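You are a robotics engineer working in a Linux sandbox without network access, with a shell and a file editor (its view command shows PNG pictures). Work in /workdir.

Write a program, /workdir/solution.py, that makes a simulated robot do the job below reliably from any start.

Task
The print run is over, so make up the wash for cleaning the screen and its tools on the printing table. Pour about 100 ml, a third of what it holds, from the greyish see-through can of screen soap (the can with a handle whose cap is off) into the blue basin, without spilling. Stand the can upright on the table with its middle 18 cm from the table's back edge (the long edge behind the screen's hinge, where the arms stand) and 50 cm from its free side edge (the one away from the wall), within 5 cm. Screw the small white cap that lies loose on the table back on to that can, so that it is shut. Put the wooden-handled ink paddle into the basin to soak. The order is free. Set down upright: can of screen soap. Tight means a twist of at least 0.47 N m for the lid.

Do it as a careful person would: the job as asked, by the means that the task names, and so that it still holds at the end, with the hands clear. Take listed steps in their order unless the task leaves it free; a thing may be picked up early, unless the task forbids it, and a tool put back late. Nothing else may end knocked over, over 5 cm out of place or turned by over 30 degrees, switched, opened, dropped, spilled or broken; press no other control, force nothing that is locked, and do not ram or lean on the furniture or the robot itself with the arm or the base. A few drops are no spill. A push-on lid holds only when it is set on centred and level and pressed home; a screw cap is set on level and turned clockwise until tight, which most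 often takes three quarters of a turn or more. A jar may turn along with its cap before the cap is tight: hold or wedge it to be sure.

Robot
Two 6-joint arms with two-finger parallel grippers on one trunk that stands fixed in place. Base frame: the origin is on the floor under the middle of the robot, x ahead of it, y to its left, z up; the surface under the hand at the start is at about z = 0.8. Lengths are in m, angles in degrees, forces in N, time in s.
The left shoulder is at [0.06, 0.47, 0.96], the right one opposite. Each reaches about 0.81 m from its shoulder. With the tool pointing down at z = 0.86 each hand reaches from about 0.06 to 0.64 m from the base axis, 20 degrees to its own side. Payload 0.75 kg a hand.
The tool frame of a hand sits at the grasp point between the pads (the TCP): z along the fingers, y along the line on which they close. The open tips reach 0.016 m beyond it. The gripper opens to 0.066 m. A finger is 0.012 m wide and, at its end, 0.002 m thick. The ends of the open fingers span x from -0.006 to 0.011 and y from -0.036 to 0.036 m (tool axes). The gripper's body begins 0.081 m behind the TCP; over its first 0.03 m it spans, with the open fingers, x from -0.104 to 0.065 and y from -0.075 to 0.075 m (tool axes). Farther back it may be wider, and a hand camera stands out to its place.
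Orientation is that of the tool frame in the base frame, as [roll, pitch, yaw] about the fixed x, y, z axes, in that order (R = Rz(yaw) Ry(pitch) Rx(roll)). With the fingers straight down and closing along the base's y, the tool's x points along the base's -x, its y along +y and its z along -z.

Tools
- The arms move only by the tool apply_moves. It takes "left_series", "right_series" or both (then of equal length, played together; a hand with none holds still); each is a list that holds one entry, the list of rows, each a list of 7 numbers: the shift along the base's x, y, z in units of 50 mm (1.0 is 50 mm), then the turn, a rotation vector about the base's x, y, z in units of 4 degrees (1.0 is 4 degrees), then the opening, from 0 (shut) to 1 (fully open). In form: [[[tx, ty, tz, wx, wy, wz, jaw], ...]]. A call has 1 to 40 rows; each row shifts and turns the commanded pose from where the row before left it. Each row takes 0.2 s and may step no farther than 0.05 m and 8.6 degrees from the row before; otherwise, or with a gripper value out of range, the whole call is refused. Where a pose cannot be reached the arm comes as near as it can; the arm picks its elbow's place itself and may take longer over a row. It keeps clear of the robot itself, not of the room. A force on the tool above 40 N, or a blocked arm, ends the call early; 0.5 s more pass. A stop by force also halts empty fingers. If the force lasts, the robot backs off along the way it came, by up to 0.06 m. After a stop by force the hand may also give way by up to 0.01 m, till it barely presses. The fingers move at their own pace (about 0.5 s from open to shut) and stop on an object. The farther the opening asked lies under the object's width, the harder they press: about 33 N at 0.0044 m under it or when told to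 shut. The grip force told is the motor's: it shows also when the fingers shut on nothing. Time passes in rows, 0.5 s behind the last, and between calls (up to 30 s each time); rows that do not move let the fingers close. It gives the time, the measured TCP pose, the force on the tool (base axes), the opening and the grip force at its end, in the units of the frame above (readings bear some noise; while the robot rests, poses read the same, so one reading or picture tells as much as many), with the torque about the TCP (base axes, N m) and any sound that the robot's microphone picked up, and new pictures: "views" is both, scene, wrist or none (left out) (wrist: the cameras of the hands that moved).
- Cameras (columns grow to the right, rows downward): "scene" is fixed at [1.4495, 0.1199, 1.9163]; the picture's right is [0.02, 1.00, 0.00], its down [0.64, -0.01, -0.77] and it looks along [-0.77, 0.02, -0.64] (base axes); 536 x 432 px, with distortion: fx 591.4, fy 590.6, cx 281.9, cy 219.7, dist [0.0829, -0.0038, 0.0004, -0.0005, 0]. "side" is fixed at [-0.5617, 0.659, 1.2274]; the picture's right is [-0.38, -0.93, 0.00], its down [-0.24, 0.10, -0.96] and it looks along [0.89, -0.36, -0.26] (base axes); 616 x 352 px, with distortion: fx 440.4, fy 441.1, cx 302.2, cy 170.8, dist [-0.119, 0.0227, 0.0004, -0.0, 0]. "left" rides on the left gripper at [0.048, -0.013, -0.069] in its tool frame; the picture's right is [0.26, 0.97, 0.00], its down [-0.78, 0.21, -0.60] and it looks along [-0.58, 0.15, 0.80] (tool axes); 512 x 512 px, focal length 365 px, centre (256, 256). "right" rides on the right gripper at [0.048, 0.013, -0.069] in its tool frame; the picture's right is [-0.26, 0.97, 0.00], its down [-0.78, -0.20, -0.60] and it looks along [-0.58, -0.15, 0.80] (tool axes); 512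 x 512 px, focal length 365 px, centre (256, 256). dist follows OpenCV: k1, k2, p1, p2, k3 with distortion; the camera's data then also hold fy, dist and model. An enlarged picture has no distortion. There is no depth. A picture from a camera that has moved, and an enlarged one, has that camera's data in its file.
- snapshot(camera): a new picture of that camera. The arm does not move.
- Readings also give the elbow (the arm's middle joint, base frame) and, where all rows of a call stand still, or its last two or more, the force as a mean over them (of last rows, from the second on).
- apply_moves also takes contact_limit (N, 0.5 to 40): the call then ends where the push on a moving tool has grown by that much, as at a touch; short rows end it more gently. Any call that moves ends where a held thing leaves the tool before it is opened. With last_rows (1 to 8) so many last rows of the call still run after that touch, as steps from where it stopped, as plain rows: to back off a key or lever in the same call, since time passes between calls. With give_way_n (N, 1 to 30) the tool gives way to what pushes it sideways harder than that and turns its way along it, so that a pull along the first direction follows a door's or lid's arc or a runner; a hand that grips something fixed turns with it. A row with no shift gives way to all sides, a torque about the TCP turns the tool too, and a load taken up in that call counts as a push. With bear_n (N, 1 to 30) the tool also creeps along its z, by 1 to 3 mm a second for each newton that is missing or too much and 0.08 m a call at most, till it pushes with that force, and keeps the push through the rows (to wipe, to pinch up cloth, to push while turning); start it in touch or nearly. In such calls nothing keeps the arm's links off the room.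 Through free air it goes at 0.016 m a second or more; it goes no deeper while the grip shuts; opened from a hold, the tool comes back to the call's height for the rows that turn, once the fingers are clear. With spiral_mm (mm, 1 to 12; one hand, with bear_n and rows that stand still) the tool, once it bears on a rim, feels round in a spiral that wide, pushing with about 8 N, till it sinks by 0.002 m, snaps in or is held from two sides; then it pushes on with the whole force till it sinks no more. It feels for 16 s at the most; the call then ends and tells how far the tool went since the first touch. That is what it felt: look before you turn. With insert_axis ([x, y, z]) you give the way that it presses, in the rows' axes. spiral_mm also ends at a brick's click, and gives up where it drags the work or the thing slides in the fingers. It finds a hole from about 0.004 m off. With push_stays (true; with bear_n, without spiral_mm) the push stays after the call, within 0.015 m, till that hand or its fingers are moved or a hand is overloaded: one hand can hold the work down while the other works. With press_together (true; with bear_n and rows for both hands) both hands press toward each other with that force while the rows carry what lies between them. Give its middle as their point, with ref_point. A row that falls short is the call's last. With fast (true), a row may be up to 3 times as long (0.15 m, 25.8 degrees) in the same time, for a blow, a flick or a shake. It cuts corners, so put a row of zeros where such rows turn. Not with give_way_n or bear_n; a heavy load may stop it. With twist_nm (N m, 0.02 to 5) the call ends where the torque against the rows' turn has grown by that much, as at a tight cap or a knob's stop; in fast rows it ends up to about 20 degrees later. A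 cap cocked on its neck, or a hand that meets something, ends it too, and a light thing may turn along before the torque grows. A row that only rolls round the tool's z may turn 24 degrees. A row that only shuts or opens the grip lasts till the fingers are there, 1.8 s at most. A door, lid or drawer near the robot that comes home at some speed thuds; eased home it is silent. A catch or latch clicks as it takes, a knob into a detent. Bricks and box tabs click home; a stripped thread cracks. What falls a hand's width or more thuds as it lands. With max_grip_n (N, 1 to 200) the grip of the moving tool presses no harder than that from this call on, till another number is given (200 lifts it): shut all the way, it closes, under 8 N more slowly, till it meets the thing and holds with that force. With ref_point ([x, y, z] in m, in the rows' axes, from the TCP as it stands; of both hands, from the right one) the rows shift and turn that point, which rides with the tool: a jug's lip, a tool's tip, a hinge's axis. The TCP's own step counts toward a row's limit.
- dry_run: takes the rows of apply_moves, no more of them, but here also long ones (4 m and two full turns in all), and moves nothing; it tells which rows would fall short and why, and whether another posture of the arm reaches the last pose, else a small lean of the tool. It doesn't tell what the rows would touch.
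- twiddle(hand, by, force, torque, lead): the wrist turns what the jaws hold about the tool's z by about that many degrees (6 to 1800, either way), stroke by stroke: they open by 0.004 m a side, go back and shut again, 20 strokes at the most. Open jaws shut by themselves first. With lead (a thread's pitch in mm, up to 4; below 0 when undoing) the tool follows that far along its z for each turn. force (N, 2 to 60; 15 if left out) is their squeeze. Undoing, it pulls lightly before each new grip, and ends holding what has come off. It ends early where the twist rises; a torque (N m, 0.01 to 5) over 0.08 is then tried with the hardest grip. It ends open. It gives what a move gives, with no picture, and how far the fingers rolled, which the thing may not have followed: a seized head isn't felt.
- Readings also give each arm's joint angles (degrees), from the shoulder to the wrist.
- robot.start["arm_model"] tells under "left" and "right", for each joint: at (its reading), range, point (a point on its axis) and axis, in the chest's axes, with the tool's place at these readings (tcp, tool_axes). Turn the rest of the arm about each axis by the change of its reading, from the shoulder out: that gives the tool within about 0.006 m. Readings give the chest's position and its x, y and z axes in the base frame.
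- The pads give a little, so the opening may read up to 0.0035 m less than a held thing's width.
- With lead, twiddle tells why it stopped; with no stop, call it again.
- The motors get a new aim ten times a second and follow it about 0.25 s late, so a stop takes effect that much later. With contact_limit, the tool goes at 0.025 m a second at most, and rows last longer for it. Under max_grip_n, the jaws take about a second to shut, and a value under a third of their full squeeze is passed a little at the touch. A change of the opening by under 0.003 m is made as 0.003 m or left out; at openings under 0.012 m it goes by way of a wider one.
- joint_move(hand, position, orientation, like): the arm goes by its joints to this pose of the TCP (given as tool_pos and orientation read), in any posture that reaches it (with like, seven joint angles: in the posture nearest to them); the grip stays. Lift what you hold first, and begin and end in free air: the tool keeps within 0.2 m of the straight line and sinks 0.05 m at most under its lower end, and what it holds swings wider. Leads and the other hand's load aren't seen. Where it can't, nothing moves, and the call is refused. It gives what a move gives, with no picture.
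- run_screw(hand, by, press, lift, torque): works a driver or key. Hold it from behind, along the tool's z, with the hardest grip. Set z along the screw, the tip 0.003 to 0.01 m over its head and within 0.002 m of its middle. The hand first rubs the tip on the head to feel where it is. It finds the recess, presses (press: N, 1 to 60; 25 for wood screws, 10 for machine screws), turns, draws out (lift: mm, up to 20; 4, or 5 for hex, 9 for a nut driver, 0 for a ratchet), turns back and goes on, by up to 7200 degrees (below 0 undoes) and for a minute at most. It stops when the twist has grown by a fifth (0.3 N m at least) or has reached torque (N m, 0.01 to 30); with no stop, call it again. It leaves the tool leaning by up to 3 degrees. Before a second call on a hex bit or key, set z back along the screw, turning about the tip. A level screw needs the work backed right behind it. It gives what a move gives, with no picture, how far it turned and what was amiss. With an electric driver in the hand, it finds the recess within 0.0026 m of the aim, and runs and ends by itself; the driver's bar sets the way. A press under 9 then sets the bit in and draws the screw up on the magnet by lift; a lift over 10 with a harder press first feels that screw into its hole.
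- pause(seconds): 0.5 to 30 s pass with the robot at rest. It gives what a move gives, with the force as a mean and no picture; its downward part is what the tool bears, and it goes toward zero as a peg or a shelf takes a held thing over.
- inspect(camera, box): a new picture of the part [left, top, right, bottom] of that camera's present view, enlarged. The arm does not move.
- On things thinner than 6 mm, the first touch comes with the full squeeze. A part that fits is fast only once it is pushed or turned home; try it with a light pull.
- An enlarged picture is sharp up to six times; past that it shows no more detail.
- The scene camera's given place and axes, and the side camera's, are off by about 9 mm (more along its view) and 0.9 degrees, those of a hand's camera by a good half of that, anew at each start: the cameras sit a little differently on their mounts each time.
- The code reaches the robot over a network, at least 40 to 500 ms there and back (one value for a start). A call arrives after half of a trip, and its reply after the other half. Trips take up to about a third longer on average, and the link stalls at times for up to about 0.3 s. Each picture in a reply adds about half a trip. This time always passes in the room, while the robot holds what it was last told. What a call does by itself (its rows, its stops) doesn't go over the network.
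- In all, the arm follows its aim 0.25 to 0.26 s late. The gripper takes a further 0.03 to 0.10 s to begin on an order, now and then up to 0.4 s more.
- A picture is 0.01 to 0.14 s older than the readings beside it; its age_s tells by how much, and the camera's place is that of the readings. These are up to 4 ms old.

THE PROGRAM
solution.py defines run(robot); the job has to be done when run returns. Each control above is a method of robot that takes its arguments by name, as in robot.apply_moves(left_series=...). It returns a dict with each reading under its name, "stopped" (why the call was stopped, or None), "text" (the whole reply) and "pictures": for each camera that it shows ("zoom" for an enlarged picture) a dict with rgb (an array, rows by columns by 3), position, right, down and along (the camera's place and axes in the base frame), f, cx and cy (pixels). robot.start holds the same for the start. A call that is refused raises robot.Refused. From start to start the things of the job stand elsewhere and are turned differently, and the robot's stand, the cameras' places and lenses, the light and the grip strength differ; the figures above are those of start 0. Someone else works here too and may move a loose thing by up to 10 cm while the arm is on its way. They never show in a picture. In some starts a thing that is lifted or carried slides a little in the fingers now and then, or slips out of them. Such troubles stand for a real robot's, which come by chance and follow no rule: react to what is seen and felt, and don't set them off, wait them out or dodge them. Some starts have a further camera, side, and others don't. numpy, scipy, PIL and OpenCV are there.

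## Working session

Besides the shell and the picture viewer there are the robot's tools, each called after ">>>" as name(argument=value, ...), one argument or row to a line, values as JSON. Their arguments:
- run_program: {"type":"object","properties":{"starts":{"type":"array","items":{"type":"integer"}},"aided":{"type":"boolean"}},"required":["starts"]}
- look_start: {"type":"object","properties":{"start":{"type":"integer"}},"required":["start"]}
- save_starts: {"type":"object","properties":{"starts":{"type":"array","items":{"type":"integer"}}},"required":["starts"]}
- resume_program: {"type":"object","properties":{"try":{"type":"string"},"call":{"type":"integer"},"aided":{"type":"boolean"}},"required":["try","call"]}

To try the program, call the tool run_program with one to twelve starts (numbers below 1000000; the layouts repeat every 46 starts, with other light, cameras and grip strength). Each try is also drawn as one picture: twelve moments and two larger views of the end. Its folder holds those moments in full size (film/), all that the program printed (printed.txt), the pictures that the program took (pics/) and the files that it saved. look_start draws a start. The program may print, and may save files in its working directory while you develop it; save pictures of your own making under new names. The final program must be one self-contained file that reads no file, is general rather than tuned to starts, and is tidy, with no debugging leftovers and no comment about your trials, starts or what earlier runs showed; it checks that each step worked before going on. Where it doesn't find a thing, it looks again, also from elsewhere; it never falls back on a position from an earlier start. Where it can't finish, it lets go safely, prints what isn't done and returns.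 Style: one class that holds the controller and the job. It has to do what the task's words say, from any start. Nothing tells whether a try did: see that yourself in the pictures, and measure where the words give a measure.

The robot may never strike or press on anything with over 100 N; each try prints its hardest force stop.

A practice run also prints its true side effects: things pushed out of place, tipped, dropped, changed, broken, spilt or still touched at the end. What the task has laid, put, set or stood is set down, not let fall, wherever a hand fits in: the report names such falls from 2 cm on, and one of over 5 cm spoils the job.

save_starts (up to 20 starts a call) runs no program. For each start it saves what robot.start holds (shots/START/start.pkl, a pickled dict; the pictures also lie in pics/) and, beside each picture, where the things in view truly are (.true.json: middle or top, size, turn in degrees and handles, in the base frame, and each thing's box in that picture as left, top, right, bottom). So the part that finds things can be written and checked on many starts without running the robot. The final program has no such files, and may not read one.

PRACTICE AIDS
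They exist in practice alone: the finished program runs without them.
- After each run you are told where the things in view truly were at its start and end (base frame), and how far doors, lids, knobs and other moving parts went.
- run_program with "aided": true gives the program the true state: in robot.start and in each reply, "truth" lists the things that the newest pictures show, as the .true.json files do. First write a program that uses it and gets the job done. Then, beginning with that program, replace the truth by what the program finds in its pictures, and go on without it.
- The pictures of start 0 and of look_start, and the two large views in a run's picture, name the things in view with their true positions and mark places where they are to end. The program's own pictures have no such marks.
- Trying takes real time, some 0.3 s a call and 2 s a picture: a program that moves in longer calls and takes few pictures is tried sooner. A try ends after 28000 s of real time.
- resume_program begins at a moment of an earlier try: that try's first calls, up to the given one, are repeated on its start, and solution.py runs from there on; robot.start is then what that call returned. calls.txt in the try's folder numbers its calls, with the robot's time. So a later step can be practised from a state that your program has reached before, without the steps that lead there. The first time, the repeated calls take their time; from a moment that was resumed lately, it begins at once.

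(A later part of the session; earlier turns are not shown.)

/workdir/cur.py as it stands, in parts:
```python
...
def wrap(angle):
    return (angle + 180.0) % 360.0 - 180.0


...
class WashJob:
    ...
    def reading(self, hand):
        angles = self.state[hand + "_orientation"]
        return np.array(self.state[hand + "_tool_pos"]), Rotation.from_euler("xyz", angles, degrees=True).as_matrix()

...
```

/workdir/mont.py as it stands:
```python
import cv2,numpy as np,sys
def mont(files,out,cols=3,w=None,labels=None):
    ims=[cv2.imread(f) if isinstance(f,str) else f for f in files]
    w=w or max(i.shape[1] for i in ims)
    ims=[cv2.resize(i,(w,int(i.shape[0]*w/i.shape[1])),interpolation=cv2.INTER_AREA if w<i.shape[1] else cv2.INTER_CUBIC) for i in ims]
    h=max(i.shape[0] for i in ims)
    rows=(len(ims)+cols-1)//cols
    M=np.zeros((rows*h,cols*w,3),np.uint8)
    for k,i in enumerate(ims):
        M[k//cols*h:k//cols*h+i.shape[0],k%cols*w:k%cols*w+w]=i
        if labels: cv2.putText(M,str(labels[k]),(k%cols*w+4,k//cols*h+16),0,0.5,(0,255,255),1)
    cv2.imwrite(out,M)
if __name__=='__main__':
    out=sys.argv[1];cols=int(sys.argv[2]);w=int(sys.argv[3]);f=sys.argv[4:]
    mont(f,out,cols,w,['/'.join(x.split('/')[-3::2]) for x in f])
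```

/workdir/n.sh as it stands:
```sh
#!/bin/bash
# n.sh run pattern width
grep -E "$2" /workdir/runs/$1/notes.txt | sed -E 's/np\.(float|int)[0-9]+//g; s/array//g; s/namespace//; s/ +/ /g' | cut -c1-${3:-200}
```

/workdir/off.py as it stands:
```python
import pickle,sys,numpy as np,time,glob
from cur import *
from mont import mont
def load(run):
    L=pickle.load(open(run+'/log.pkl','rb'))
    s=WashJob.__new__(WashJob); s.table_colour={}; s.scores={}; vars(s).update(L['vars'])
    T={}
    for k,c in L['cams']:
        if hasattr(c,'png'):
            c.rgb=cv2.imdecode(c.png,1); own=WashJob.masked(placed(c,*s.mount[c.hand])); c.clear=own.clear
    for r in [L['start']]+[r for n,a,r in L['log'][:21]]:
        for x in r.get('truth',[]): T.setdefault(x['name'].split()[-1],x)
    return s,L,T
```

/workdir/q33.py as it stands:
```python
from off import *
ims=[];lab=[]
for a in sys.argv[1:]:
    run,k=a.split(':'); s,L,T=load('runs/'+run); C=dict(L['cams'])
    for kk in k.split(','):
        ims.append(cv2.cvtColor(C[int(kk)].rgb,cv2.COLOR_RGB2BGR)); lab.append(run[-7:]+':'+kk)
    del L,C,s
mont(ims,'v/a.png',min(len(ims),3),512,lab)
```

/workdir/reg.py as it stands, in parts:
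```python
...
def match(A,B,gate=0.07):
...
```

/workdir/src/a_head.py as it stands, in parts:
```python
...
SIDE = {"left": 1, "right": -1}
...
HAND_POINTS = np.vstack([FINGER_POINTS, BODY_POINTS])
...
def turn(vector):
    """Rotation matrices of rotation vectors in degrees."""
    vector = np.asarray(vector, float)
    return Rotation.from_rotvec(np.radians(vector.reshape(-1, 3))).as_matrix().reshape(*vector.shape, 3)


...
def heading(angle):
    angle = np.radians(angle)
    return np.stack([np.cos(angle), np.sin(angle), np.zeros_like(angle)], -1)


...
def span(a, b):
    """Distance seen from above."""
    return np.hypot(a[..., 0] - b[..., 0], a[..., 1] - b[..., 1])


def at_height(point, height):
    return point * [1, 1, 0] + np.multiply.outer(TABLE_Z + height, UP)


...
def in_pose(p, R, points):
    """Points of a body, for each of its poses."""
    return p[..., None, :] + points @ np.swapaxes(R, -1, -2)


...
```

```bash
cd /workdir && for r in 12 21 27; do echo == $r; ./n.sh 025_start$r 'STEP|top|MOVE|REL|LOOKR|ERR|FAILED|inhand|CHECK' 170 | awk -F'[][ ]' '$2>=205' | head -40; done; python3 q33.py 025_start12:257,286 025_start21:286,335 025_start27:251,280
```

```text
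== 12
[205 390] MOVE ('right', (15), (5), ([ 0.432, -0.122, 0.8 ]), (15))
[208 402] top [0.4841 0.0211 0.9697] 0.71 yaw -8 9.84 -7.0
[210 406] top [0.4861 0.0226 0.9643] 0.61 yaw -8 9.3 -7.0
[215 413] top [0.4866 0.0222 0.9643] 0.87 yaw -6 6.55 -7.0
[229 438] top [ 0.4254 -0.1228 0.9668] 0.76 yaw 9 10.92 9.0
[229 438] MOVE ('right', (15), (1), ([ 0.392, -0.142, 0.8 ]), (90))
[231 447] top [ 0.426 -0.1224 0.9642] 0.47 yaw 9 5.45 9.0
[233 450] top [ 0.4247 -0.123 0.9662] 0.52 yaw 11 4.81 9.0
[235 452] top [ 0.4261 -0.1225 0.9642] 0.85 yaw 11 3.55 9.0
[251 479] top [ 0.395 -0.1438 0.9649] 0.75 yaw 101 5.73 99.0
[251 479] MOVE None
[251 479] MOVE None
[251 479] CHECKPOINT station 251
[254 490] top [ 0.3948 -0.1441 0.9648] 0.54 yaw 99 6.26 99.0
[257 495] top None 0.05 yaw 99 6.26 99.0
[260 503] LOOKROUND
[280 539] top [ 0.3946 -0.1437 0.9689] 0.85 yaw 97.5 13.77 99.0
[280 539] ERR basin [6 2] can (([ 2, -1]), 0) at [ 0.3923 -0.1423 0.8 ] 99.0 tilt 0 pad None cap [-2 -4]
[280 539] MOVE None
[280 539] MOVE None
[280 539] CHECKPOINT station 280
[283 549] top [ 0.3947 -0.1445 0.9644] 0.54 yaw 99 5.9 99.0
[286 555] top None 0.06 yaw 99 5.9 99.0
[289 562] LOOKROUND
[309 599] top [ 0.3944 -0.1437 0.9694] 0.8 yaw -39.375 0.0 99.0
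[309 599] ERR basin [6 2] can (([ 2, -1]), 0) at [ 0.3923 -0.1423 0.8 ] 99.0 tilt 0 pad None cap [-2 -4]
[309 599] MOVE ('right', (90), (2), ([ 0.372, -0.142, 0.8 ]), (0))
[311 607] top [ 0.3948 -0.1442 0.9654] 0.7 yaw 99 9.32 99.0
[313 610] top [ 0.3941 -0.1443 0.9625] 0.78 yaw 99 9.72 99.0
[318 616] top [ 0.3943 -0.1445 0.964 ] 0.69 yaw 99 7.85 99.0
[332 638] top [ 0.3669 -0.1462 0.9649] 0.72 yaw 101 8.46 101.0
[332 638] MOVE None
[332 638] MOVE None
[332 638] CHECKPOINT station 332
[335 648] top [ 0.3671 -0.1467 0.9645] 0.57 yaw 101 5.81 101.0
[338 653] top None 0.05 yaw 101 5.81 101.0
[341 661] LOOKROUND
[361 697] top [ 0.3669 -0.1459 0.9689] 0.86 yaw 100.875 11.04 101.0
[361 697] ERR basin [6 2] can (([ 2, -1]), -2) at [ 0.3648 -0.1452 0.8 ] 101.0 tilt 0 pad None cap [-2 -4]
[361 697] MOVE None
== 21
[212 396] ERR basin [ 3 -4] can (([ 4, -2]), -1) at [0.5072 0.1089 0.8 ] -156.0 tilt 0 pad None cap [-405 -635]
[212 396] STEP cap_can
[212 396] CHECKPOINT cap_can 212
[212 396] MOVE None
[236 441] MOVE ('left', (345), (3), ([ 0.352, -0.032, 0.8 ]), (-15))
[239 454] top [0.511 0.1073 0.9659] 0.76 yaw 205 10.43 -156.0
[241 456] top [0.511 0.1072 0.9655] 0.74 yaw 203 10.67 -156.0
[243 459] top [0.5112 0.1079 0.9654] 0.71 yaw 205 8.08 -156.0
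[255 479] top [ 0.3516 -0.0301 0.9655] 0.7 yaw 188 7.03 -171.0
[255 479] MOVE ('right', (45), (3), ([ 0.372, -0.172, 0.8 ]), (-90))
[258 496] top [ 0.3713 -0.0122 0.965 ] 0.6 yaw 188 0.0 -141.0
[260 498] top [ 0.3716 -0.012 0.9645] 0.77 yaw 188 0.0 -141.0
[265 504] top [ 0.3712 -0.0133 0.9659] 0.62 yaw 188 0.0 -141.0
[280 528] top [ 0.3676 -0.1752 0.9655] 0.77 yaw 98 0.0 129.0
[280 528] MOVE None
[280 528] MOVE None
[280 528] CHECKPOINT station 280
[283 540] top [ 0.367 -0.1798 0.9591] 0.67 yaw 98 0.0 129.0
[286 545] top None 0.3 yaw 98 0.0 129.0
[289 552] LOOKROUND
[309 587] top [ 0.3667 -0.1751 0.9679] 0.67 yaw -9.375 0.07 129.0
[309 587] ERR basin [ 3 -4] can (([ 2, -3]), 0) at [ 0.3651 -0.1723 0.8 ] 129.0 tilt 0 pad None cap [ 1 -4]
[309 587] MOVE ('right', (135), (2), ([ 0.372, -0.152, 0.8 ]), (-30))
[311 594] top [ 0.3673 -0.1754 0.965 ] 0.88 yaw 129 9.92 129.0
[313 597] top [ 0.3674 -0.1753 0.965 ] 0.91 yaw 129 10.36 129.0
[317 602] top [ 0.3673 -0.1752 0.9635] 0.75 yaw 131 8.03 129.0
[329 620] top [ 0.3739 -0.1556 0.962 ] 0.76 yaw 101 10.73 101.0
[329 620] MOVE None
[329 620] MOVE None
[329 620] CHECKPOINT station 329
[332 630] top [ 0.3741 -0.1579 0.9609] 0.49 yaw 99 4.79 101.0
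[335 635] top None 0.26 yaw 99 4.79 101.0
[338 643] LOOKROUND
[358 677] top [ 0.374 -0.1548 0.9645] 0.78 yaw 101.25 13.48 101.0
[358 677] ERR basin [ 3 -4] can (([ 2, -3]), -2) at [ 0.3718 -0.1522 0.8 ] 101.0 tilt 0 pad None cap [ 1 -4]
[358 677] MOVE None
[358 677] MOVE None
[358 677] CHECKPOINT station 358
[361 688] top [ 0.3742 -0.1581 0.9605] 0.53 yaw 103 4.03 101.0
[364 693] top None 0.25 yaw 103 4.03 101.0
== 27
[206 336] top [0.5055 0.0169 0.9649] 0.58 yaw -22 11.67 -22.0
[211 340] top [0.5062 0.0169 0.9643] 0.5 yaw -22 9.76 -22.0
[223 358] top [ 0.3456 -0.0923 0.9688] 0.68 yaw -37 11.73 -37.0
[223 358] MOVE ('right', (15), (1), ([ 0.348, -0.112, 0.8 ]), (120))
[226 370] top [ 0.3462 -0.0922 0.9656] 0.43 yaw -37 3.6 -37.0
[228 372] top [ 0.346 -0.0923 0.9658] 0.55 yaw -37 5.3 -37.0
[233 377] top [ 0.3459 -0.0926 0.9655] 0.58 yaw -37 3.32 -37.0
[245 396] top [ 0.3437 -0.1123 0.9638] 0.68 yaw 85 4.0 84.0
[245 396] MOVE None
[245 396] MOVE None
[245 396] CHECKPOINT station 245
[248 406] top [ 0.3444 -0.1152 0.9626] 0.59 yaw 85 3.84 84.0
[251 410] top None 0.14 yaw 85 3.84 84.0
[254 417] LOOKROUND
[274 448] top [ 0.3446 -0.1134 0.9689] 0.87 yaw -39.375 0.0 84.0
[274 448] ERR basin [1 2] can (([-1, -1]), 0) at [ 0.3455 -0.1124 0.8 ] 84.0 tilt 0 pad None cap [-4 -2]
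[274 448] MOVE None
[274 448] MOVE None
[274 448] CHECKPOINT station 274
[277 458] top [ 0.3446 -0.1144 0.9634] 0.61 yaw 84 4.69 84.0
[280 462] top None 0.14 yaw 84 4.69 84.0
[283 468] LOOKROUND
[303 500] top [ 0.3447 -0.1131 0.9679] 0.85 yaw -52.5 0.0 84.0
[303 500] ERR basin [ 4 -1] can (([-1, -1]), 0) at [ 0.3455 -0.1124 0.8 ] 84.0 tilt 0 pad None cap [-4 -2]
[303 500] MOVE ('right', (30), (1), ([ 0.3447, -0.1131, 0.8 ]), (15))
[305 504] top [ 0.345 -0.1133 0.9646] 0.51 yaw 82 7.78 84.0
[307 506] top [ 0.343 -0.1136 0.9674] 0.55 yaw 80 8.22 84.0
[312 511] top [ 0.3449 -0.1138 0.9649] 0.55 yaw 84 3.68 84.0
[315 516] ! apply_moves stopped in row 5 (right hand): the held thing left the tool; the commanded pose is now the measured one ['stopped in row 5 (right hand): the held 
[320 527] LOOKROUND
[340 556] top [ 0.3567 -0.2448 0.9689] 0.75 yaw -71.25 0.0 74.0
[340 556] ERR basin [ 4 -1] can (([-2, -2]), -2) at [ 0.359 -0.2429 0.8 ] 74.0 tilt 0 pad None cap [-4 -2]
[340 556] MOVE ('right', (45), (1), ([ 0.348, -0.192, 0.8 ]), (15))
[342 561] top [ 0.3567 -0.2454 0.9646] 0.61 yaw 72 6.76 74.0
[344 562] top [ 0.3575 -0.2454 0.9638] 0.6 yaw 72 6.49 74.0
[349 567] top [ 0.3567 -0.2451 0.9639] 0.62 yaw 72 4.4 74.0
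[361 582] top [ 0.3484 -0.1836 0.9638] 0.62 yaw 87 6.45 88.0
[361 582] MOVE None
[361 582] MOVE None
[361 582] CHECKPOINT station 361
```

View /workdir/v/a.png

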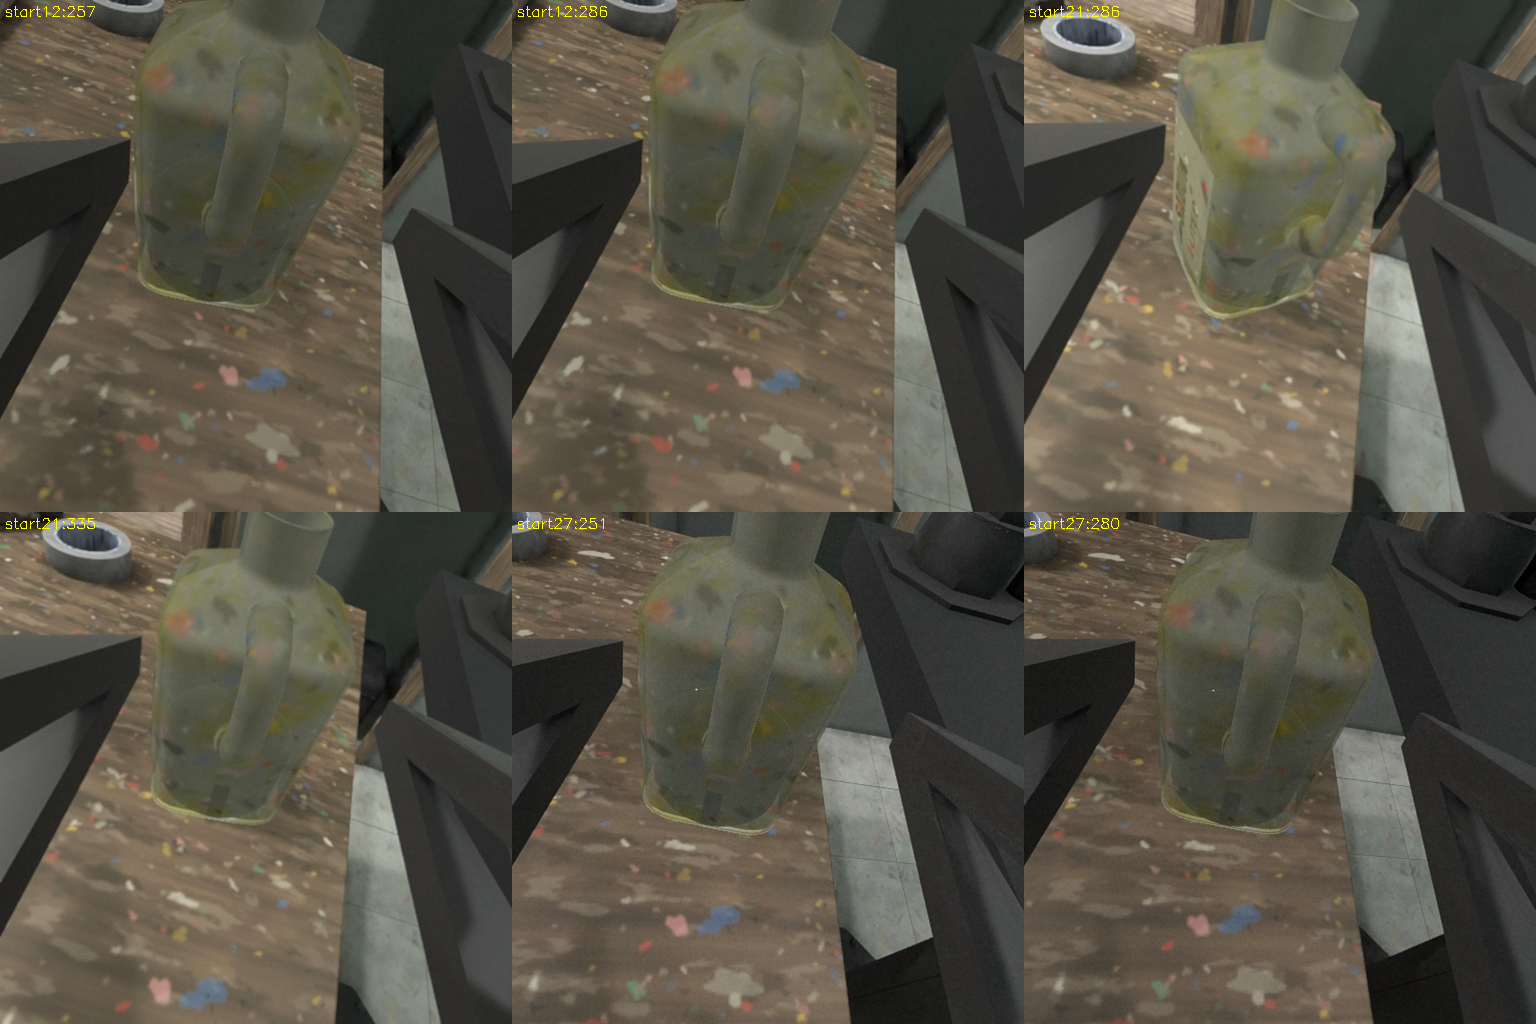

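```bash
cd /workdir && ./n.sh 025_start21 '.' 200 | awk -F'[][ ]' '$2>=243 && $2<=259'; sed -n 250,262p runs/025_start21/calls.txt | cut -c1-200; cat q23.py; cat > q43.py <<'E'
import re,glob,numpy as np
n=0
for f in sorted(glob.glob('runs/02[3-9]*/notes.txt')):
    for l in open(f):
        m=re.match(r'\[(\d+) \d+\] top \[.*\] ([\d.]+) yaw ([-\d.]+) ([-\d.]+) ([-\d.]+)',l)
        if m:
            n+=1
            e=(float(m[3])-float(m[5])+180)%360-180
            if (float(m[4])<1 and abs(e)<40) or 8<abs(e)<40: print(f[5:17],m[1],'err',round(e),'margin',m[4])
print(n)
E
python3 q43.py
```

```text
[243 459] look left 263 [ 1.5 -2.5 1.6] [-1.3 0.7 -0.9]
[243 459] top [0.5112 0.1079 0.9654] 0.71 yaw 205 8.08 -156.0
[244 462] TAKE True left p [0.5107 0.1069 0.961 ] lag [-1.6 3.6 2. ] [0.9 1.3 0.5] F [-2.3, 4.7, 2.5] T [-0.22, -0.03, -0.11] w 0.03 32.6 q [-46 25 84 33 41 129]
[250 470] look left 356 [ 0.3 -3. 3.5] [-1.1 1.1 -1. ]
[252 475] letgo left p [ 0.3536 -0.0329 0.9628] lag [0.8 3. 8.7] [0.8 0.4 0.7] F [0.4, -3.2, 9.7] T [0.3, 0.24, 0.25] w 0.03 32.6 q [-68 27 79 36 48 123]
[255 479] look left 308 [-0.1 -3.3 3.1] [-1.1 1.1 -0.8]
[255 479] top [ 0.3516 -0.0301 0.9655] 0.7 yaw 188 7.03 -171.0
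[255 479] MOVE ('right', (45), (3), ([ 0.372, -0.172, 0.8 ]), (-90))
[258 496] look right 592 [-4.3 8.9 4.9] [-2.3 -5.3 6.4]
[258 496] top [ 0.3713 -0.0122 0.965 ] 0.6 yaw 188 0.0 -141.0
250 470.4 s snapshot
251 471.9 s apply_moves
252 474.9 s apply_moves
253 477.6 s apply_moves
254 479.4 s apply_moves
255 479.7 s snapshot
256 487.9 s apply_moves
257 495.5 s apply_moves
258 495.8 s snapshot
259 498.3 s apply_moves
260 498.6 s snapshot
261 500.9 s apply_moves
262 502.1 s apply_moves
from off import *
for run in sys.argv[1:]:
    s,L,T=load('runs/'+run); prev=None
    for k,(n,a,r) in enumerate(L['log']):
        if r['stopped'] and 'force on' in r['stopped']:
            h='left' if 'left hand' in r['stopped'] else 'right'; rows=np.array(a[h+'_series'][0]); i=int(r['stopped'].split('row ')[1].split()[0])
            print(run,k+1,h,'row',i,'of',len(rows),np.round(rows[i-1,:3]*50).astype(int),np.round(rows[i-1,3:6]*4,1),'q',np.round(np.delete(r[h+'_joint angles'],2)).astype(int),'p',np.round(r[h+'_tool_pos'],3),'F',r[h+'_ft_force'])
023_start2/n 389 err 13 margin 1.72
023_start2/n 392 err 13 margin 2.73
023_start2/n 408 err 2 margin 0.94
023_start5/n 540 err 1 margin 0.6
023_start5/n 610 err 1 margin 0.62
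024_start24/ 166 err -10 margin 3.9
024_start9/n 167 err 0 margin 0.47
024_start9/n 369 err 0 margin 0.66
025_start17/ 384 err 9 margin 3.14
025_start21/ 258 err -31 margin 0.0
025_start21/ 260 err -31 margin 0.0
025_start21/ 265 err -31 margin 0.0
025_start21/ 280 err -31 margin 0.0
025_start21/ 283 err -31 margin 0.0
025_start29/ 290 err -36 margin 0.0
025_start29/ 292 err -36 margin 0.0
025_start29/ 295 err -36 margin 0.0
025_start29/ 306 err -36 margin 0.0
025_start29/ 309 err -36 margin 0.0
025_start29/ 312 err -36 margin 0.0
025_start29/ 391 err 0 margin 0.97
741
```

```bash
cd /workdir && ./n.sh 025_start29 'MOVE|top|TAKE|letgo|STEP|LOOKR|!|ERR|REL' 170 | awk -F'[][ ]' '$2>=165 && $2<=325'; cat > q44.py <<'E'
from off import *
run,a,b=sys.argv[1],int(sys.argv[2]),int(sys.argv[3])
s,L,T=load('runs/'+run)
log=L['log']
def rd(r,h): return np.array(r[h+'_tool_pos']),Rotation.from_euler('xyz',r[h+'_orientation'],degrees=True).as_matrix()
can=None
for k,(n,ar,r) in enumerate(log[:b],1):
    for t in r.get('truth',[]):
        if t['name'].endswith('soap') and 'lid' not in t['name']:
            c=at_height(np.array(t['centre'])-0.0145*heading(t['yaw']),0),t['yaw']
            if k>=a: print(k,'can',c)
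            can=c
    if k>=a and n=='apply_moves':
        for h in SIDE:
            if h+'_series' in ar:
                p,R=rd(log[k-2][2],h); best=[]
                for row in ar[h+'_series'][0]:
                    p=p+0.05*np.array(row[:3]); R=turn(4*np.array(row[3:6]))@R
                    pts=in_pose(p,R,HAND_POINTS)
                    d=np.maximum(pts[:,2]-0.963,span(pts,can[0])-0.055)
                    best.append((round(d.min()*1e3),d.argmin()))
                print(k,h,len(best),min(best),[x[0] for x in best][:40:2])
E
python3 q44.py 025_start21 254 258;  python3 q44.py 025_start29 280 290
```

```text
[171 280] letgo left p [ 0.3023 -0.0801 0.8189] lag [10.4 -1.1 18.4] [-2.3 -0.4 0.2] F [7.4, -5.5, 16.8] T [0.44, 0.03, -0.18] w 0.0 21.3 q [-62 46 68 -15 47 36]
[172 281] ! apply_moves stopped in row 1 (left hand): the force on the tool passed its limit at 40 N (the readings are from after the stop); the commanded pose is now the
[173 284] LOOKROUND
[193 322] ! apply_moves None ['left hand out of reach, approached as far as the arm can: row 13 (row 13: the arm is stretched; short by 0.01 m and 1.0 degrees)']
[194 322] top [0.4861 0.0684 0.9679] 0.76 yaw -166.375 12.19 -167.0
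[194 322] ERR basin [-1 1] can (([2, 1]), -1) at [0.4841 0.0673 0.8 ] -167.0 tilt 0 pad (([-1, 3]), 0) cap [ 0 -1]
[194 322] MOVE ('left', (345), (3), ([0.508, 0.09 , 0.8 ]), (0))
[196 332] top [0.4867 0.0679 0.967 ] 0.74 yaw 192 9.73 -167.0
[198 334] top [0.4868 0.068 0.967 ] 0.77 yaw 194 10.47 -167.0
[202 338] top [0.4867 0.0679 0.9664] 0.75 yaw 194 7.43 -167.0
[203 340] TAKE True left p [0.4864 0.0673 0.9626] lag [0.5 1. 2.7] [ 1.1 -0.1 0.5] F [-2.9, 4.7, 2.9] T [-0.48, -0.08, -0.16] w 0.0304 27.9 q [-50 27 79 32 46 127]
[211 352] letgo left p [0.5099 0.0897 0.9639] lag [ 1.5 -1.9 9.8] [ 0.8 -0.8 -0.1] F [7.0, -8.8, 12.1] T [0.24, 0.27, 0.25] w 0.0304 27.7 q [-47 27 79 31 44 131]
[214 356] top [0.5064 0.0927 0.9665] 0.75 yaw 194 8.33 -166.0
[214 356] MOVE None
[239 402] letgo left p [0.437 0.3406 0.8366] lag [ 4.2 -1.1 18.2] [-0.9 -0.9 -0.3] F [0.4, 0.6, 22.0] T [-0.04, 0.39, -0.17] w 0.0188 27.8 q [ -9 18 117 -36 41 94]
[243 410] ERR basin [-5 9] can (([2, 0]), 0) at [0.5041 0.0925 0.8 ] -166.0 tilt 0 pad None cap [-408 -633]
[243 410] STEP cap_can
[243 410] MOVE None
[264 442] letgo right p [ 0.3859 -0.3835 0.8161] lag [-1.2 -3.9 10. ] [-1.2 -0.5 -0.2] F [2.5, 0.0, 6.9] T [-0.08, 0.47, -0.02] w 0.036 27.6 q [ 15 14 124 2 40 135]
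[267 447] MOVE ('left', (345), (3), ([ 0.348, -0.03 , 0.8 ]), (-15))
[270 459] top [0.5064 0.0928 0.9665] 0.77 yaw 194 7.83 -166.0
[272 461] top [0.5063 0.0927 0.9665] 0.76 yaw 194 8.54 -166.0
[275 464] top [0.5065 0.0929 0.9664] 0.77 yaw 194 7.29 -166.0
[276 467] TAKE True left p [0.5066 0.0923 0.9627] lag [-1.9 -0.9 4.3] [1. 0.2 0.2] F [-0.1, -0.3, 6.6] T [0.17, 0.35, 0.22] w 0.03 28.2 q [-46 26 81 30 43 132]
[284 478] letgo left p [ 0.3517 -0.033 0.9642] lag [ 1.2 -0.5 12. ] [ 0.5 -1.3 0. ] F [2.6, -7.3, 13.0] T [0.29, 0.11, 0.23] w 0.03 27.9 q [-67 27 80 34 46 125]
[287 482] top [ 0.3502 -0.0284 0.967 ] 0.73 yaw 179 6.09 179.0
[287 482] MOVE ('right', (45), (1), ([ 0.348, -0.13 , 0.8 ]), (-90))
[290 494] top [ 0.3659 -0.0188 0.9577] 0.47 yaw 179 0.0 -145.0
[292 496] top [ 0.3781 -0.0111 0.9641] 0.6 yaw 179 0.0 -145.0
[295 499] top [ 0.3784 -0.0107 0.9636] 0.83 yaw 179 0.0 -145.0
[296 502] TAKE True right p [ 0.3781 -0.0114 0.9613] lag [-1.8 -4.3 4.9] [0.7 0.6 0.5] F [1.0, 1.7, 6.9] T [-0.5, 0.27, -0.02] w 0.0323 28.5 q [56 27 73 -1 59 12]
[303 514] letgo right p [ 0.3469 -0.1358 0.9615] lag [-1.8 -4.6 8.8] [-0.1 -1. 0.8] F [4.1, 9.0, 14.5] T [-0.69, 0.59, -0.12] w 0.0323 27.5 q [ 58 18 86 -18 78 107]
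[306 517] top [ 0.3482 -0.1367 0.9626] 0.76 yaw 89 0.0 125.0
[306 517] MOVE None
[306 517] MOVE None
[309 526] top [ 0.3471 -0.1381 0.9616] 0.75 yaw 89 0.0 125.0
[312 530] top [ 0.347 -0.1388 0.9633] 0.87 yaw 89 0.0 125.0
[320 544] LOOKROUND
254 can (array([ 0.3493, -0.0277,  0.8   ]), -171.0)
254 left 5 (-4, np.int64(3)) [-4, 19, 31]
255 can (array([ 0.3493, -0.0277,  0.8   ]), -171.0)
256 can (array([ 0.3683, -0.0099,  0.8   ]), -141.0)
280 can (array([0.3965, 0.014 , 0.8   ]), -176.0)
280 left 4 (20, np.int64(3)) [20, 20]
281 can (array([ 0.3425, -0.0253,  0.8   ]), 179.0)
281 left 4 (20, np.int64(3)) [20, 20]
282 can (array([ 0.3415, -0.0253,  0.8   ]), 179.0)
283 can (array([ 0.3475, -0.0293,  0.8   ]), 179.0)Traceback (most recent call last):
  File "/workdir/q44.py", line 16, in <module>
    p,R=rd(log[k-2][2],h); best=[]
        ~~^^^^^^^^^^^^^^^
  File "/workdir/q44.py", line 5, in rd
    def rd(r,h): return np.array(r[h+'_tool_pos']),Rotation.from_euler('xyz',r[h+'_orientation'],degrees=True).as_matrix()
                                 ~^^^^^^^^^^^^^^^
KeyError: 'left_tool_pos'
Traceback (most recent call last):
  File "/workdir/q44.py", line 16, in <module>
    p,R=rd(log[k-2][2],h); best=[]
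        ~~^^^^^^^^^^^^^^^
  File "/workdir/q44.py", line 5, in rd
    def rd(r,h): return np.array(r[h+'_tool_pos']),Rotation.from_euler('xyz',r[h+'_orientation'],degrees=True).as_matrix()
                                 ~^^^^^^^^^^^^^^^
KeyError: 'left_tool_pos'
```

```bash
cd /workdir && python3 - <<'E'
s=open('q44.py').read()
s=s.replace("p,R=rd(log[k-2][2],h)","p,R=rd([x[2] for x in log[:k-1] if h+'_tool_pos' in x[2]][-1],h)")
s=s.replace("print(k,h,len(best)","print(k,h,'end',r[h+'_tool_pos'],'F',r[h+'_ft_force'],len(best)")
open('q44.py','w').write(s)
E
python3 q44.py 025_start21 252 258;  python3 q44.py 025_start29 284 290
```

```text
252 can (array([ 0.3493, -0.0297,  0.8   ]), -171.0)
252 left end [0.3533, -0.0299, 0.9593] F [0.4, -3.2, 9.7] 11 (-19, np.int64(3)) [25, 11, -3, -17, -19, -19]
253 can (array([ 0.3493, -0.0277,  0.8   ]), -171.0)
253 left end [0.3533, -0.0301, 0.9594] F [-1.0, 0.2, -0.2] 4 (-15, np.int64(3)) [-15, -15]
254 can (array([ 0.3493, -0.0277,  0.8   ]), -171.0)
254 left end [0.3501, -0.0294, 0.9759] F [-1.0, 3.6, -7.9] 5 (-4, np.int64(3)) [-4, 19, 31]
255 can (array([ 0.3493, -0.0277,  0.8   ]), -171.0)
256 can (array([ 0.3683, -0.0099,  0.8   ]), -141.0)
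256 left end [0.2731, 0.4549, 1.1203] F [11.6, 0.2, 7.6] 30 (-16, np.int64(3)) [-16, 2, 20, 61, 89, 109, 129, 148, 166, 192, 226, 261, 300, 320, 342]
257 can (array([ 0.3683, -0.0099,  0.8   ]), -141.0)
257 right end [0.3463, -0.0328, 1.0113] F [-6.0, -13.3, -2.2] 34 (38, np.int64(3)) [318, 295, 275, 235, 218, 207, 194, 179, 163, 142, 128, 89, 74, 65, 43, 40, 38]
258 can (array([ 0.3683, -0.0099,  0.8   ]), -141.0)
284 can (array([ 0.3495, -0.0315,  0.8   ]), 178.0)
284 left end [0.356, -0.0283, 0.9608] F [2.6, -7.3, 13.0] 11 (-23, np.int64(3)) [31, 15, -1, -16, -23, -23]
285 can (array([ 0.3495, -0.0293,  0.8   ]), 179.0)
285 left end [0.3561, -0.0284, 0.961] F [-1.6, 2.7, -2.0] 4 (-14, np.int64(3)) [-14, -14]
286 can (array([ 0.3495, -0.0293,  0.8   ]), 179.0)
286 left end [0.3532, -0.0246, 0.9744] F [0.1, 1.8, -6.5] 4 (1, np.int64(3)) [1, 31]
287 can (array([ 0.3495, -0.0293,  0.8   ]), 179.0)
288 can (array([ 0.3769, -0.0127,  0.8   ]), -145.0)
288 left end [0.2776, 0.4547, 1.1199] F [9.6, -1.4, 4.3] 30 (-15, np.int64(3)) [-15, 4, 20, 66, 88, 112, 128, 147, 165, 195, 229, 263, 302, 324, 345]
289 can (array([ 0.3769, -0.0127,  0.8   ]), -145.0)
289 right end [0.3487, -0.0302, 1.0151] F [-6.8, -11.9, -1.0] 16 (39, np.int64(0)) [293, 242, 193, 135, 87, 68, 45, 39]
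290 can (array([ 0.3769, -0.0127,  0.8   ]), -145.0)
```

```bash
cd /workdir && cat > q45.py <<'E'
# unplanned movements of things (aided runs)
import pickle,sys,numpy as np
from cur import *
for run in sys.argv[1:]:
    L=pickle.load(open('runs/'+run+'/log.pkl','rb')); last={}; out=[]; W={'left':.066,'right':.066}; prevW=dict(W); prevF={'left':0,'right':0}; F=dict(prevF)
    for k,(n,a,r) in enumerate(L['log'],1):
        prevF=dict(F)
        for h in W: F[h]=r.get(h+'_finger_force',F[h])
        gripping=any(F[h]>3 or prevF[h]>3 for h in W)
        for t in r.get('truth',[]):
            if 'centre' not in t: continue
            key=t['name']; c=np.array(t['centre']); y=t.get('yaw') or 0
            if key in last:
                d=np.linalg.norm(c-last[key][0]); dy=abs(wrap(y-last[key][1]))
                if (d>0.004 or (dy>4 and 'basin' not in key)) and not (gripping and any(w in key for w in('soap','lid','paddle'))):
                    out.append('%d-%d %s %s %d°'%(last[key][2],k,key.split()[-1],np.round((c-last[key][0])*1e3).astype(int).tolist(),dy))
            last[key]=c,y,k
    print(run,'; '.join(out))
E
python3 q45.py $(ls runs | grep -E '^02[45]_')
```

```text
024_start135 
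024_start15 149-150 basin [4, 0, 0] 0°; 197-198 soap [4, 1, 0] 3°; 274-275 soap [-2, 1, 0] 5°; 274-275 lid [-3, 0, 0] 5°
024_start24 8-9 lid [408, 632, 150] 38°; 10-14 lid [-408, -632, -150] 38°; 286-286 lid [441, 906, 150] 8°; 286-287 lid [-441, -906, -150] 8°; 287-287 lid [441, 906, 150] 8°; 287-288 lid [-441, -906, -150] 8°; 302-302 lid [441, 906, 150] 8°; 302-303 lid [-441, -906, -150] 8°; 303-303 lid [441, 906, 150] 8°; 303-304 lid [-441, -906, -150] 8°
024_start3 142-143 soap [17, 2, -8] 10°
024_start43 184-185 basin [-2, -7, 0] 1°
024_start9 185-186 paddle [18, 48, 0] 1°
025_start12 8-9 lid [408, 632, 150] 38°; 10-12 lid [-408, -632, -150] 38°; 152-153 basin [-1, 4, 0] 0°; 156-160 lid [-408, -632, -150] 38°; 268-268 lid [433, 847, 150] 13°; 268-269 lid [-433, -847, -150] 13°; 269-269 lid [433, 847, 150] 13°; 269-270 lid [-433, -847, -150] 13°; 297-297 lid [433, 847, 150] 13°; 297-298 lid [-433, -847, -150] 13°; 298-298 lid [433, 847, 150] 13°; 298-299 lid [-433, -847, -150] 13°; 349-349 lid [433, 847, 150] 13°; 349-350 lid [-433, -847, -150] 13°; 350-350 lid [433, 847, 150] 13°; 350-351 lid [-433, -847, -150] 13°; 378-378 lid [433, 847, 150] 13°; 378-379 lid [-433, -847, -150] 13°; 379-379 lid [433, 847, 150] 13°; 379-380 lid [-433, -847, -150] 13°; 431-431 lid [433, 847, 150] 13°; 431-432 lid [-433, -847, -150] 13°; 432-432 lid [433, 847, 150] 13°; 432-433 lid [-433, -847, -150] 13°
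025_start135 41-42 soap [-4, 10, -7] 1°; 214-215 basin [5, 5, 0] 1°; 216-217 lid [408, 632, 150] 38°; 217-217 lid [-408, -632, -150] 38°
025_start17 
025_start21 210-214 lid [-408, -632, -150] 38°; 255-256 soap [22, 11, 0] 30°; 346-346 lid [438, 898, 150] 9°; 346-347 lid [-438, -898, -150] 9°; 347-347 lid [438, 898, 150] 9°; 347-348 lid [-438, -898, -150] 9°; 375-375 lid [438, 898, 150] 9°; 375-376 lid [-438, -898, -150] 9°; 376-376 lid [438, 898, 150] 9°; 376-377 lid [-438, -898, -150] 9°; 457-457 lid [438, 898, 150] 9°; 457-458 lid [-438, -898, -150] 9°; 458-458 lid [438, 898, 150] 9°; 458-459 lid [-438, -898, -150] 9°
025_start27 172-173 basin [6, 0, 0] 0°; 174-175 basin [7, 1, 0] 1°; 291-291 lid [435, 898, 150] 9°; 291-292 lid [-435, -898, -150] 9°; 292-292 lid [435, 898, 150] 9°; 292-293 lid [-435, -898, -150] 9°; 319-320 soap [-4, -6, 5] 3°; 320-321 soap [18, -128, -7] 5°; 407-407 lid [435, 898, 150] 9°; 407-408 lid [-435, -898, -150] 9°; 408-408 lid [435, 898, 150] 9°; 408-409 lid [-435, -898, -150] 9°; 436-437 soap [9, 3, -7] 2°
025_start29 161-162 paddle [41, 39, 0] 0°; 166-167 paddle [2, -4, 0] 0°; 167-168 paddle [1, -4, 0] 0°; 237-238 basin [3, -6, 0] 0°; 240-241 lid [408, 632, 150] 38°; 241-245 lid [-408, -632, -150] 38°; 287-288 soap [30, 8, 0] 36°; 312-313 soap [5, -16, 0] 6°; 328-328 lid [438, 900, 150] 8°; 328-329 lid [-438, -900, -150] 8°; 329-329 lid [438, 900, 150] 8°; 329-330 lid [-438, -900, -150] 8°; 421-422 soap [-3, 1, 0] 9°; 421-422 lid [-5, 1, 0] 9°
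025_start36 169-170 paddle [-40, -43, 0] 1°; 185-186 lid [408, 632, 150] 38°; 187-193 lid [-408, -632, -150] 38°; 228-228 lid [408, 632, 150] 38°; 228-232 lid [-408, -632, -150] 38°; 333-334 soap [-5, -2, -2] 1°; 392-393 soap [12, 1, -9] 1°; 401-401 lid [439, 908, 150] 11°; 401-402 lid [-439, -908, -150] 11°; 402-402 lid [439, 908, 150] 11°; 402-403 lid [-439, -908, -150] 11°
025_start6 192-193 basin [2, -14, 0] 0°; 194-195 basin [1, -8, 0] 1°
```

```bash
cd /workdir && cat > q46.py <<'E'
import pickle,sys,numpy as np
from cur import *
run,a,b=sys.argv[1],int(sys.argv[2]),int(sys.argv[3])
L=pickle.load(open('runs/'+run+'/log.pkl','rb'))
for k,(n,ar,r) in enumerate(L['log'],1):
    if a<=k<=b:
        o=[k,n[:5]]
        for h in SIDE:
            if h+'_series' in ar:
                rows=np.array(ar[h+'_series'][0]); o+=[h[0],len(rows),np.round(rows[:,:3].sum(0)*50).astype(int).tolist(),'p',np.round(r[h+'_tool_pos'],3).tolist(),'F',np.round(r[h+'_ft_force']).astype(int).tolist(),'w',r[h+'_gripper_width'],'q',np.round(np.delete(r[h+'_joint angles'],2)).astype(int).tolist()]
        if r['stopped']: o.append(r['stopped'][:70])
        for t in r.get('truth',[]):
            if t['name'].split()[-1] in sys.argv[4:] and t['centre'][0]<0.75: o+=[t['name'].split()[-1],np.round(t['centre'],3).tolist(),t.get('yaw'),t.get('tilt')]
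        print(*o)
E
python3 q46.py 025_start6 180 198 basin paddle; python3 q46.py 025_start27 164 178 basin paddle
```

```text
180 apply l 3 [1, -4, -14] p [0.346, -0.059, 0.823] F [-10, 16, 3] w 0.0658 q [58, 46, 69, 17, 46, -40] basin [0.447, 0.463, 0.856] 85.0 0 paddle [0.345, -0.042, 0.806] 92.0 0
181 apply l 4 [0, 0, 0] p [0.346, -0.06, 0.823] F [-7, 11, 3] w 0.0188 q [58, 46, 68, 16, 46, -40] basin [0.447, 0.463, 0.856] 85.0 0 paddle [0.345, -0.042, 0.806] 92.0 0
182 apply l 8 [0, 0, 100] p [0.345, -0.06, 0.894] F [0, -1, -8] w 0.0188 q [58, 42, 60, 14, 60, -36] basin [0.447, 0.463, 0.856] 85.0 0 paddle [0.344, -0.041, 0.877] 92.0 2
183 apply l 36 [102, 506, 114] p [0.446, 0.441, 1.039] F [-14, -3, -5] w 0.0188 q [-8, 2, 94, 24, 82, -85] basin [0.447, 0.463, 0.856] 85.0 0 paddle [0.44, 0.455, 1.022] 106.0 3
184 apply r 23 [54, 631, -27] p [0.323, 0.181, 1.083] F [-4, -8, 0] w 0.066 q [64, 41, 41, 21, 43, 105] basin [0.447, 0.463, 0.856] 85.0 0 paddle [0.441, 0.456, 1.023] 106.0 2
185 snaps basin [0.447, 0.463, 0.856] 85.0 0 paddle [0.441, 0.456, 1.023] 106.0 2
186 apply r 8 [62, -26, -6] p [0.385, 0.16, 1.059] F [15, 23, 5] w 0.066 q [57, 41, 48, 38, 36, 122] basin [0.447, 0.463, 0.856] 85.0 0 paddle [0.441, 0.456, 1.023] 106.0 2
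187 snaps basin [0.447, 0.463, 0.856] 85.0 0 paddle [0.441, 0.456, 1.023] 106.0 2
188 apply r 19 [-116, -605, 34] p [0.274, -0.446, 1.12] F [10, 2, 8] w 0.066 q [6, -26, 104, 0, 102, 7] basin [0.447, 0.463, 0.856] 85.0 0 paddle [0.441, 0.456, 1.023] 106.0 2
189 snaps basin [0.447, 0.463, 0.856] 85.0 0 paddle [0.441, 0.456, 1.023] 106.0 2
190 apply l 3 [0, -16, -7] p [0.449, 0.428, 1.028] F [11, 2, 4] w 0.0188 q [-5, 3, 96, 24, 78, -85] basin [0.447, 0.463, 0.856] 85.0 0 paddle [0.444, 0.442, 1.011] 105.0 1
191 apply l 9 [-2, -1, -105] p [0.444, 0.425, 0.932] F [0, 0, 6] w 0.0188 q [-5, 6, 111, 27, 60, -94] basin [0.447, 0.463, 0.856] 85.0 0 paddle [0.44, 0.438, 0.915] 104.0 1
192 apply l 2 [2, 1, -7] p [0.446, 0.426, 0.925] F [1, 1, 7] w 0.0188 q [-5, 7, 111, 28, 59, -95] basin [0.447, 0.463, 0.856] 85.0 0 paddle [0.441, 0.439, 0.908] 105.0 1
193 apply l 6 [1, 1, -68] p [0.448, 0.428, 0.858] F [0, 2, 6] w 0.0188 q [-5, 15, 115, 31, 49, -101] basin [0.449, 0.449, 0.856] 85.0 0 paddle [0.443, 0.44, 0.841] 105.0 1
194 apply l 2 [-1, -1, 0] p [0.448, 0.427, 0.857] F [2, 3, 6] w 0.0188 q [-5, 15, 115, 31, 49, -101] basin [0.449, 0.448, 0.856] 85.0 0 paddle [0.443, 0.44, 0.841] 105.0 1
195 apply l 3 [-1, -1, -24] p [0.449, 0.426, 0.834] F [1, 2, 6] w 0.0188 q [-5, 18, 116, 33, 46, -104] basin [0.45, 0.44, 0.856] 86.0 0 paddle [0.444, 0.438, 0.817] 105.0 1
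196 apply l 4 [0, 0, 0] p [0.448, 0.426, 0.834] F [1, 0, -1] w 0.0448 q [-5, 18, 116, 33, 45, -104] basin [0.45, 0.44, 0.856] 86.0 0 paddle [0.444, 0.439, 0.812] 105.0 6
197 apply l 14 [0, 0, 183] p [0.448, 0.424, 0.998] F [2, 0, -8] w 0.0658 q [-5, 4, 100, 24, 75, -86] basin [0.45, 0.44, 0.856] 86.0 0 paddle [0.444, 0.439, 0.812] 105.0 6
198 apply l 9 [-34, 5, 44] p [0.416, 0.429, 1.044] F [2, 0, -8] w 0.0658 q [14, 4, 90, -13, 94, -49] basin [0.45, 0.44, 0.856] 86.0 0 paddle [0.444, 0.439, 0.812] 105.0 6
164 apply l 4 [0, 0, 0] p [0.332, -0.058, 0.821] F [-12, 20, 2] w 0.0187 q [60, 50, 57, 10, 62, -35] basin [0.396, 0.361, 0.856] 93.0 0 paddle [0.327, -0.09, 0.806] -90.0 0
165 apply l 8 [0, 0, 100] p [0.331, -0.057, 0.894] F [1, 0, -8] w 0.0187 q [60, 48, 46, 9, 77, -32] basin [0.396, 0.361, 0.856] 93.0 0 paddle [0.326, -0.088, 0.877] -90.0 2
166 apply l 39 [50, 431, 115] p [0.385, 0.368, 1.034] F [13, -6, 5] w 0.0187 q [20, -9, 106, -5, 74, 19] basin [0.396, 0.361, 0.856] 93.0 0 paddle [0.41, 0.366, 1.017] -1.0 5
167 apply r 21 [35, 568, 2] p [0.3, 0.106, 1.133] F [-8, -15, -6] w 0.0659 q [60, 29, 48, 30, 61, 74] basin [0.396, 0.361, 0.856] 93.0 0 paddle [0.409, 0.366, 1.016] 0.0 5
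168 snaps basin [0.396, 0.361, 0.856] 93.0 0 paddle [0.409, 0.366, 1.016] 0.0 5
169 apply r 18 [-34, -570, -2] p [0.273, -0.455, 1.136] F [11, 1, 6] w 0.0659 q [-2, -24, 99, 7, 108, 0] basin [0.396, 0.361, 0.856] 93.0 0 paddle [0.409, 0.367, 1.016] 0.0 5
170 snaps basin [0.396, 0.361, 0.856] 93.0 0 paddle [0.409, 0.367, 1.016] 0.0 5
171 apply l 9 [-1, -1, -113] p [0.383, 0.369, 0.931] F [2, -1, 6] w 0.0187 q [21, -6, 124, -8, 49, 24] basin [0.396, 0.361, 0.856] 93.0 0 paddle [0.409, 0.366, 0.912] 0.0 2
172 apply l 2 [1, -1, -8] p [0.383, 0.368, 0.923] F [0, 0, 7] w 0.0187 q [21, -5, 124, -8, 48, 24] basin [0.396, 0.361, 0.856] 93.0 0 paddle [0.409, 0.364, 0.903] 0.0 3
173 apply l 6 [1, 0, -67] p [0.383, 0.367, 0.857] F [-2, 1, 7] w 0.0187 q [21, 4, 129, -10, 36, 27] basin [0.402, 0.361, 0.856] 93.0 0 paddle [0.408, 0.363, 0.837] 0.0 4
174 apply l 2 [1, 0, -1] p [0.383, 0.367, 0.855] F [-1, 0, 7] w 0.0187 q [21, 4, 129, -10, 36, 27] basin [0.403, 0.361, 0.856] 93.0 0 paddle [0.408, 0.363, 0.835] 0.0 4
175 apply l 3 [1, 1, -24] p [0.385, 0.368, 0.832] F [1, -1, 8] w 0.0191 q [21, 7, 131, -13, 30, 30] basin [0.41, 0.362, 0.856] 92.0 0 paddle [0.41, 0.363, 0.812] -1.0 3
176 apply l 4 [0, 0, 0] p [0.384, 0.368, 0.832] F [2, -2, 1] w 0.0449 q [21, 7, 131, -12, 30, 30] basin [0.41, 0.362, 0.856] 92.0 0 paddle [0.41, 0.364, 0.811] -1.0 2
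177 apply l 14 [0, 0, 184] p [0.385, 0.368, 1.001] F [2, 0, -9] w 0.0659 q [21, -9, 112, -7, 66, 22] basin [0.41, 0.362, 0.856] 92.0 0 paddle [0.41, 0.364, 0.811] -1.0 2
178 apply l 10 [-14, 28, 53] p [0.37, 0.396, 1.062] F [-12, -1, -7] w 0.0659 q [2, -6, 98, 18, 93, 40] basin [0.41, 0.362, 0.856] 92.0 0 paddle [0.41, 0.364, 0.811] -1.0 2
```

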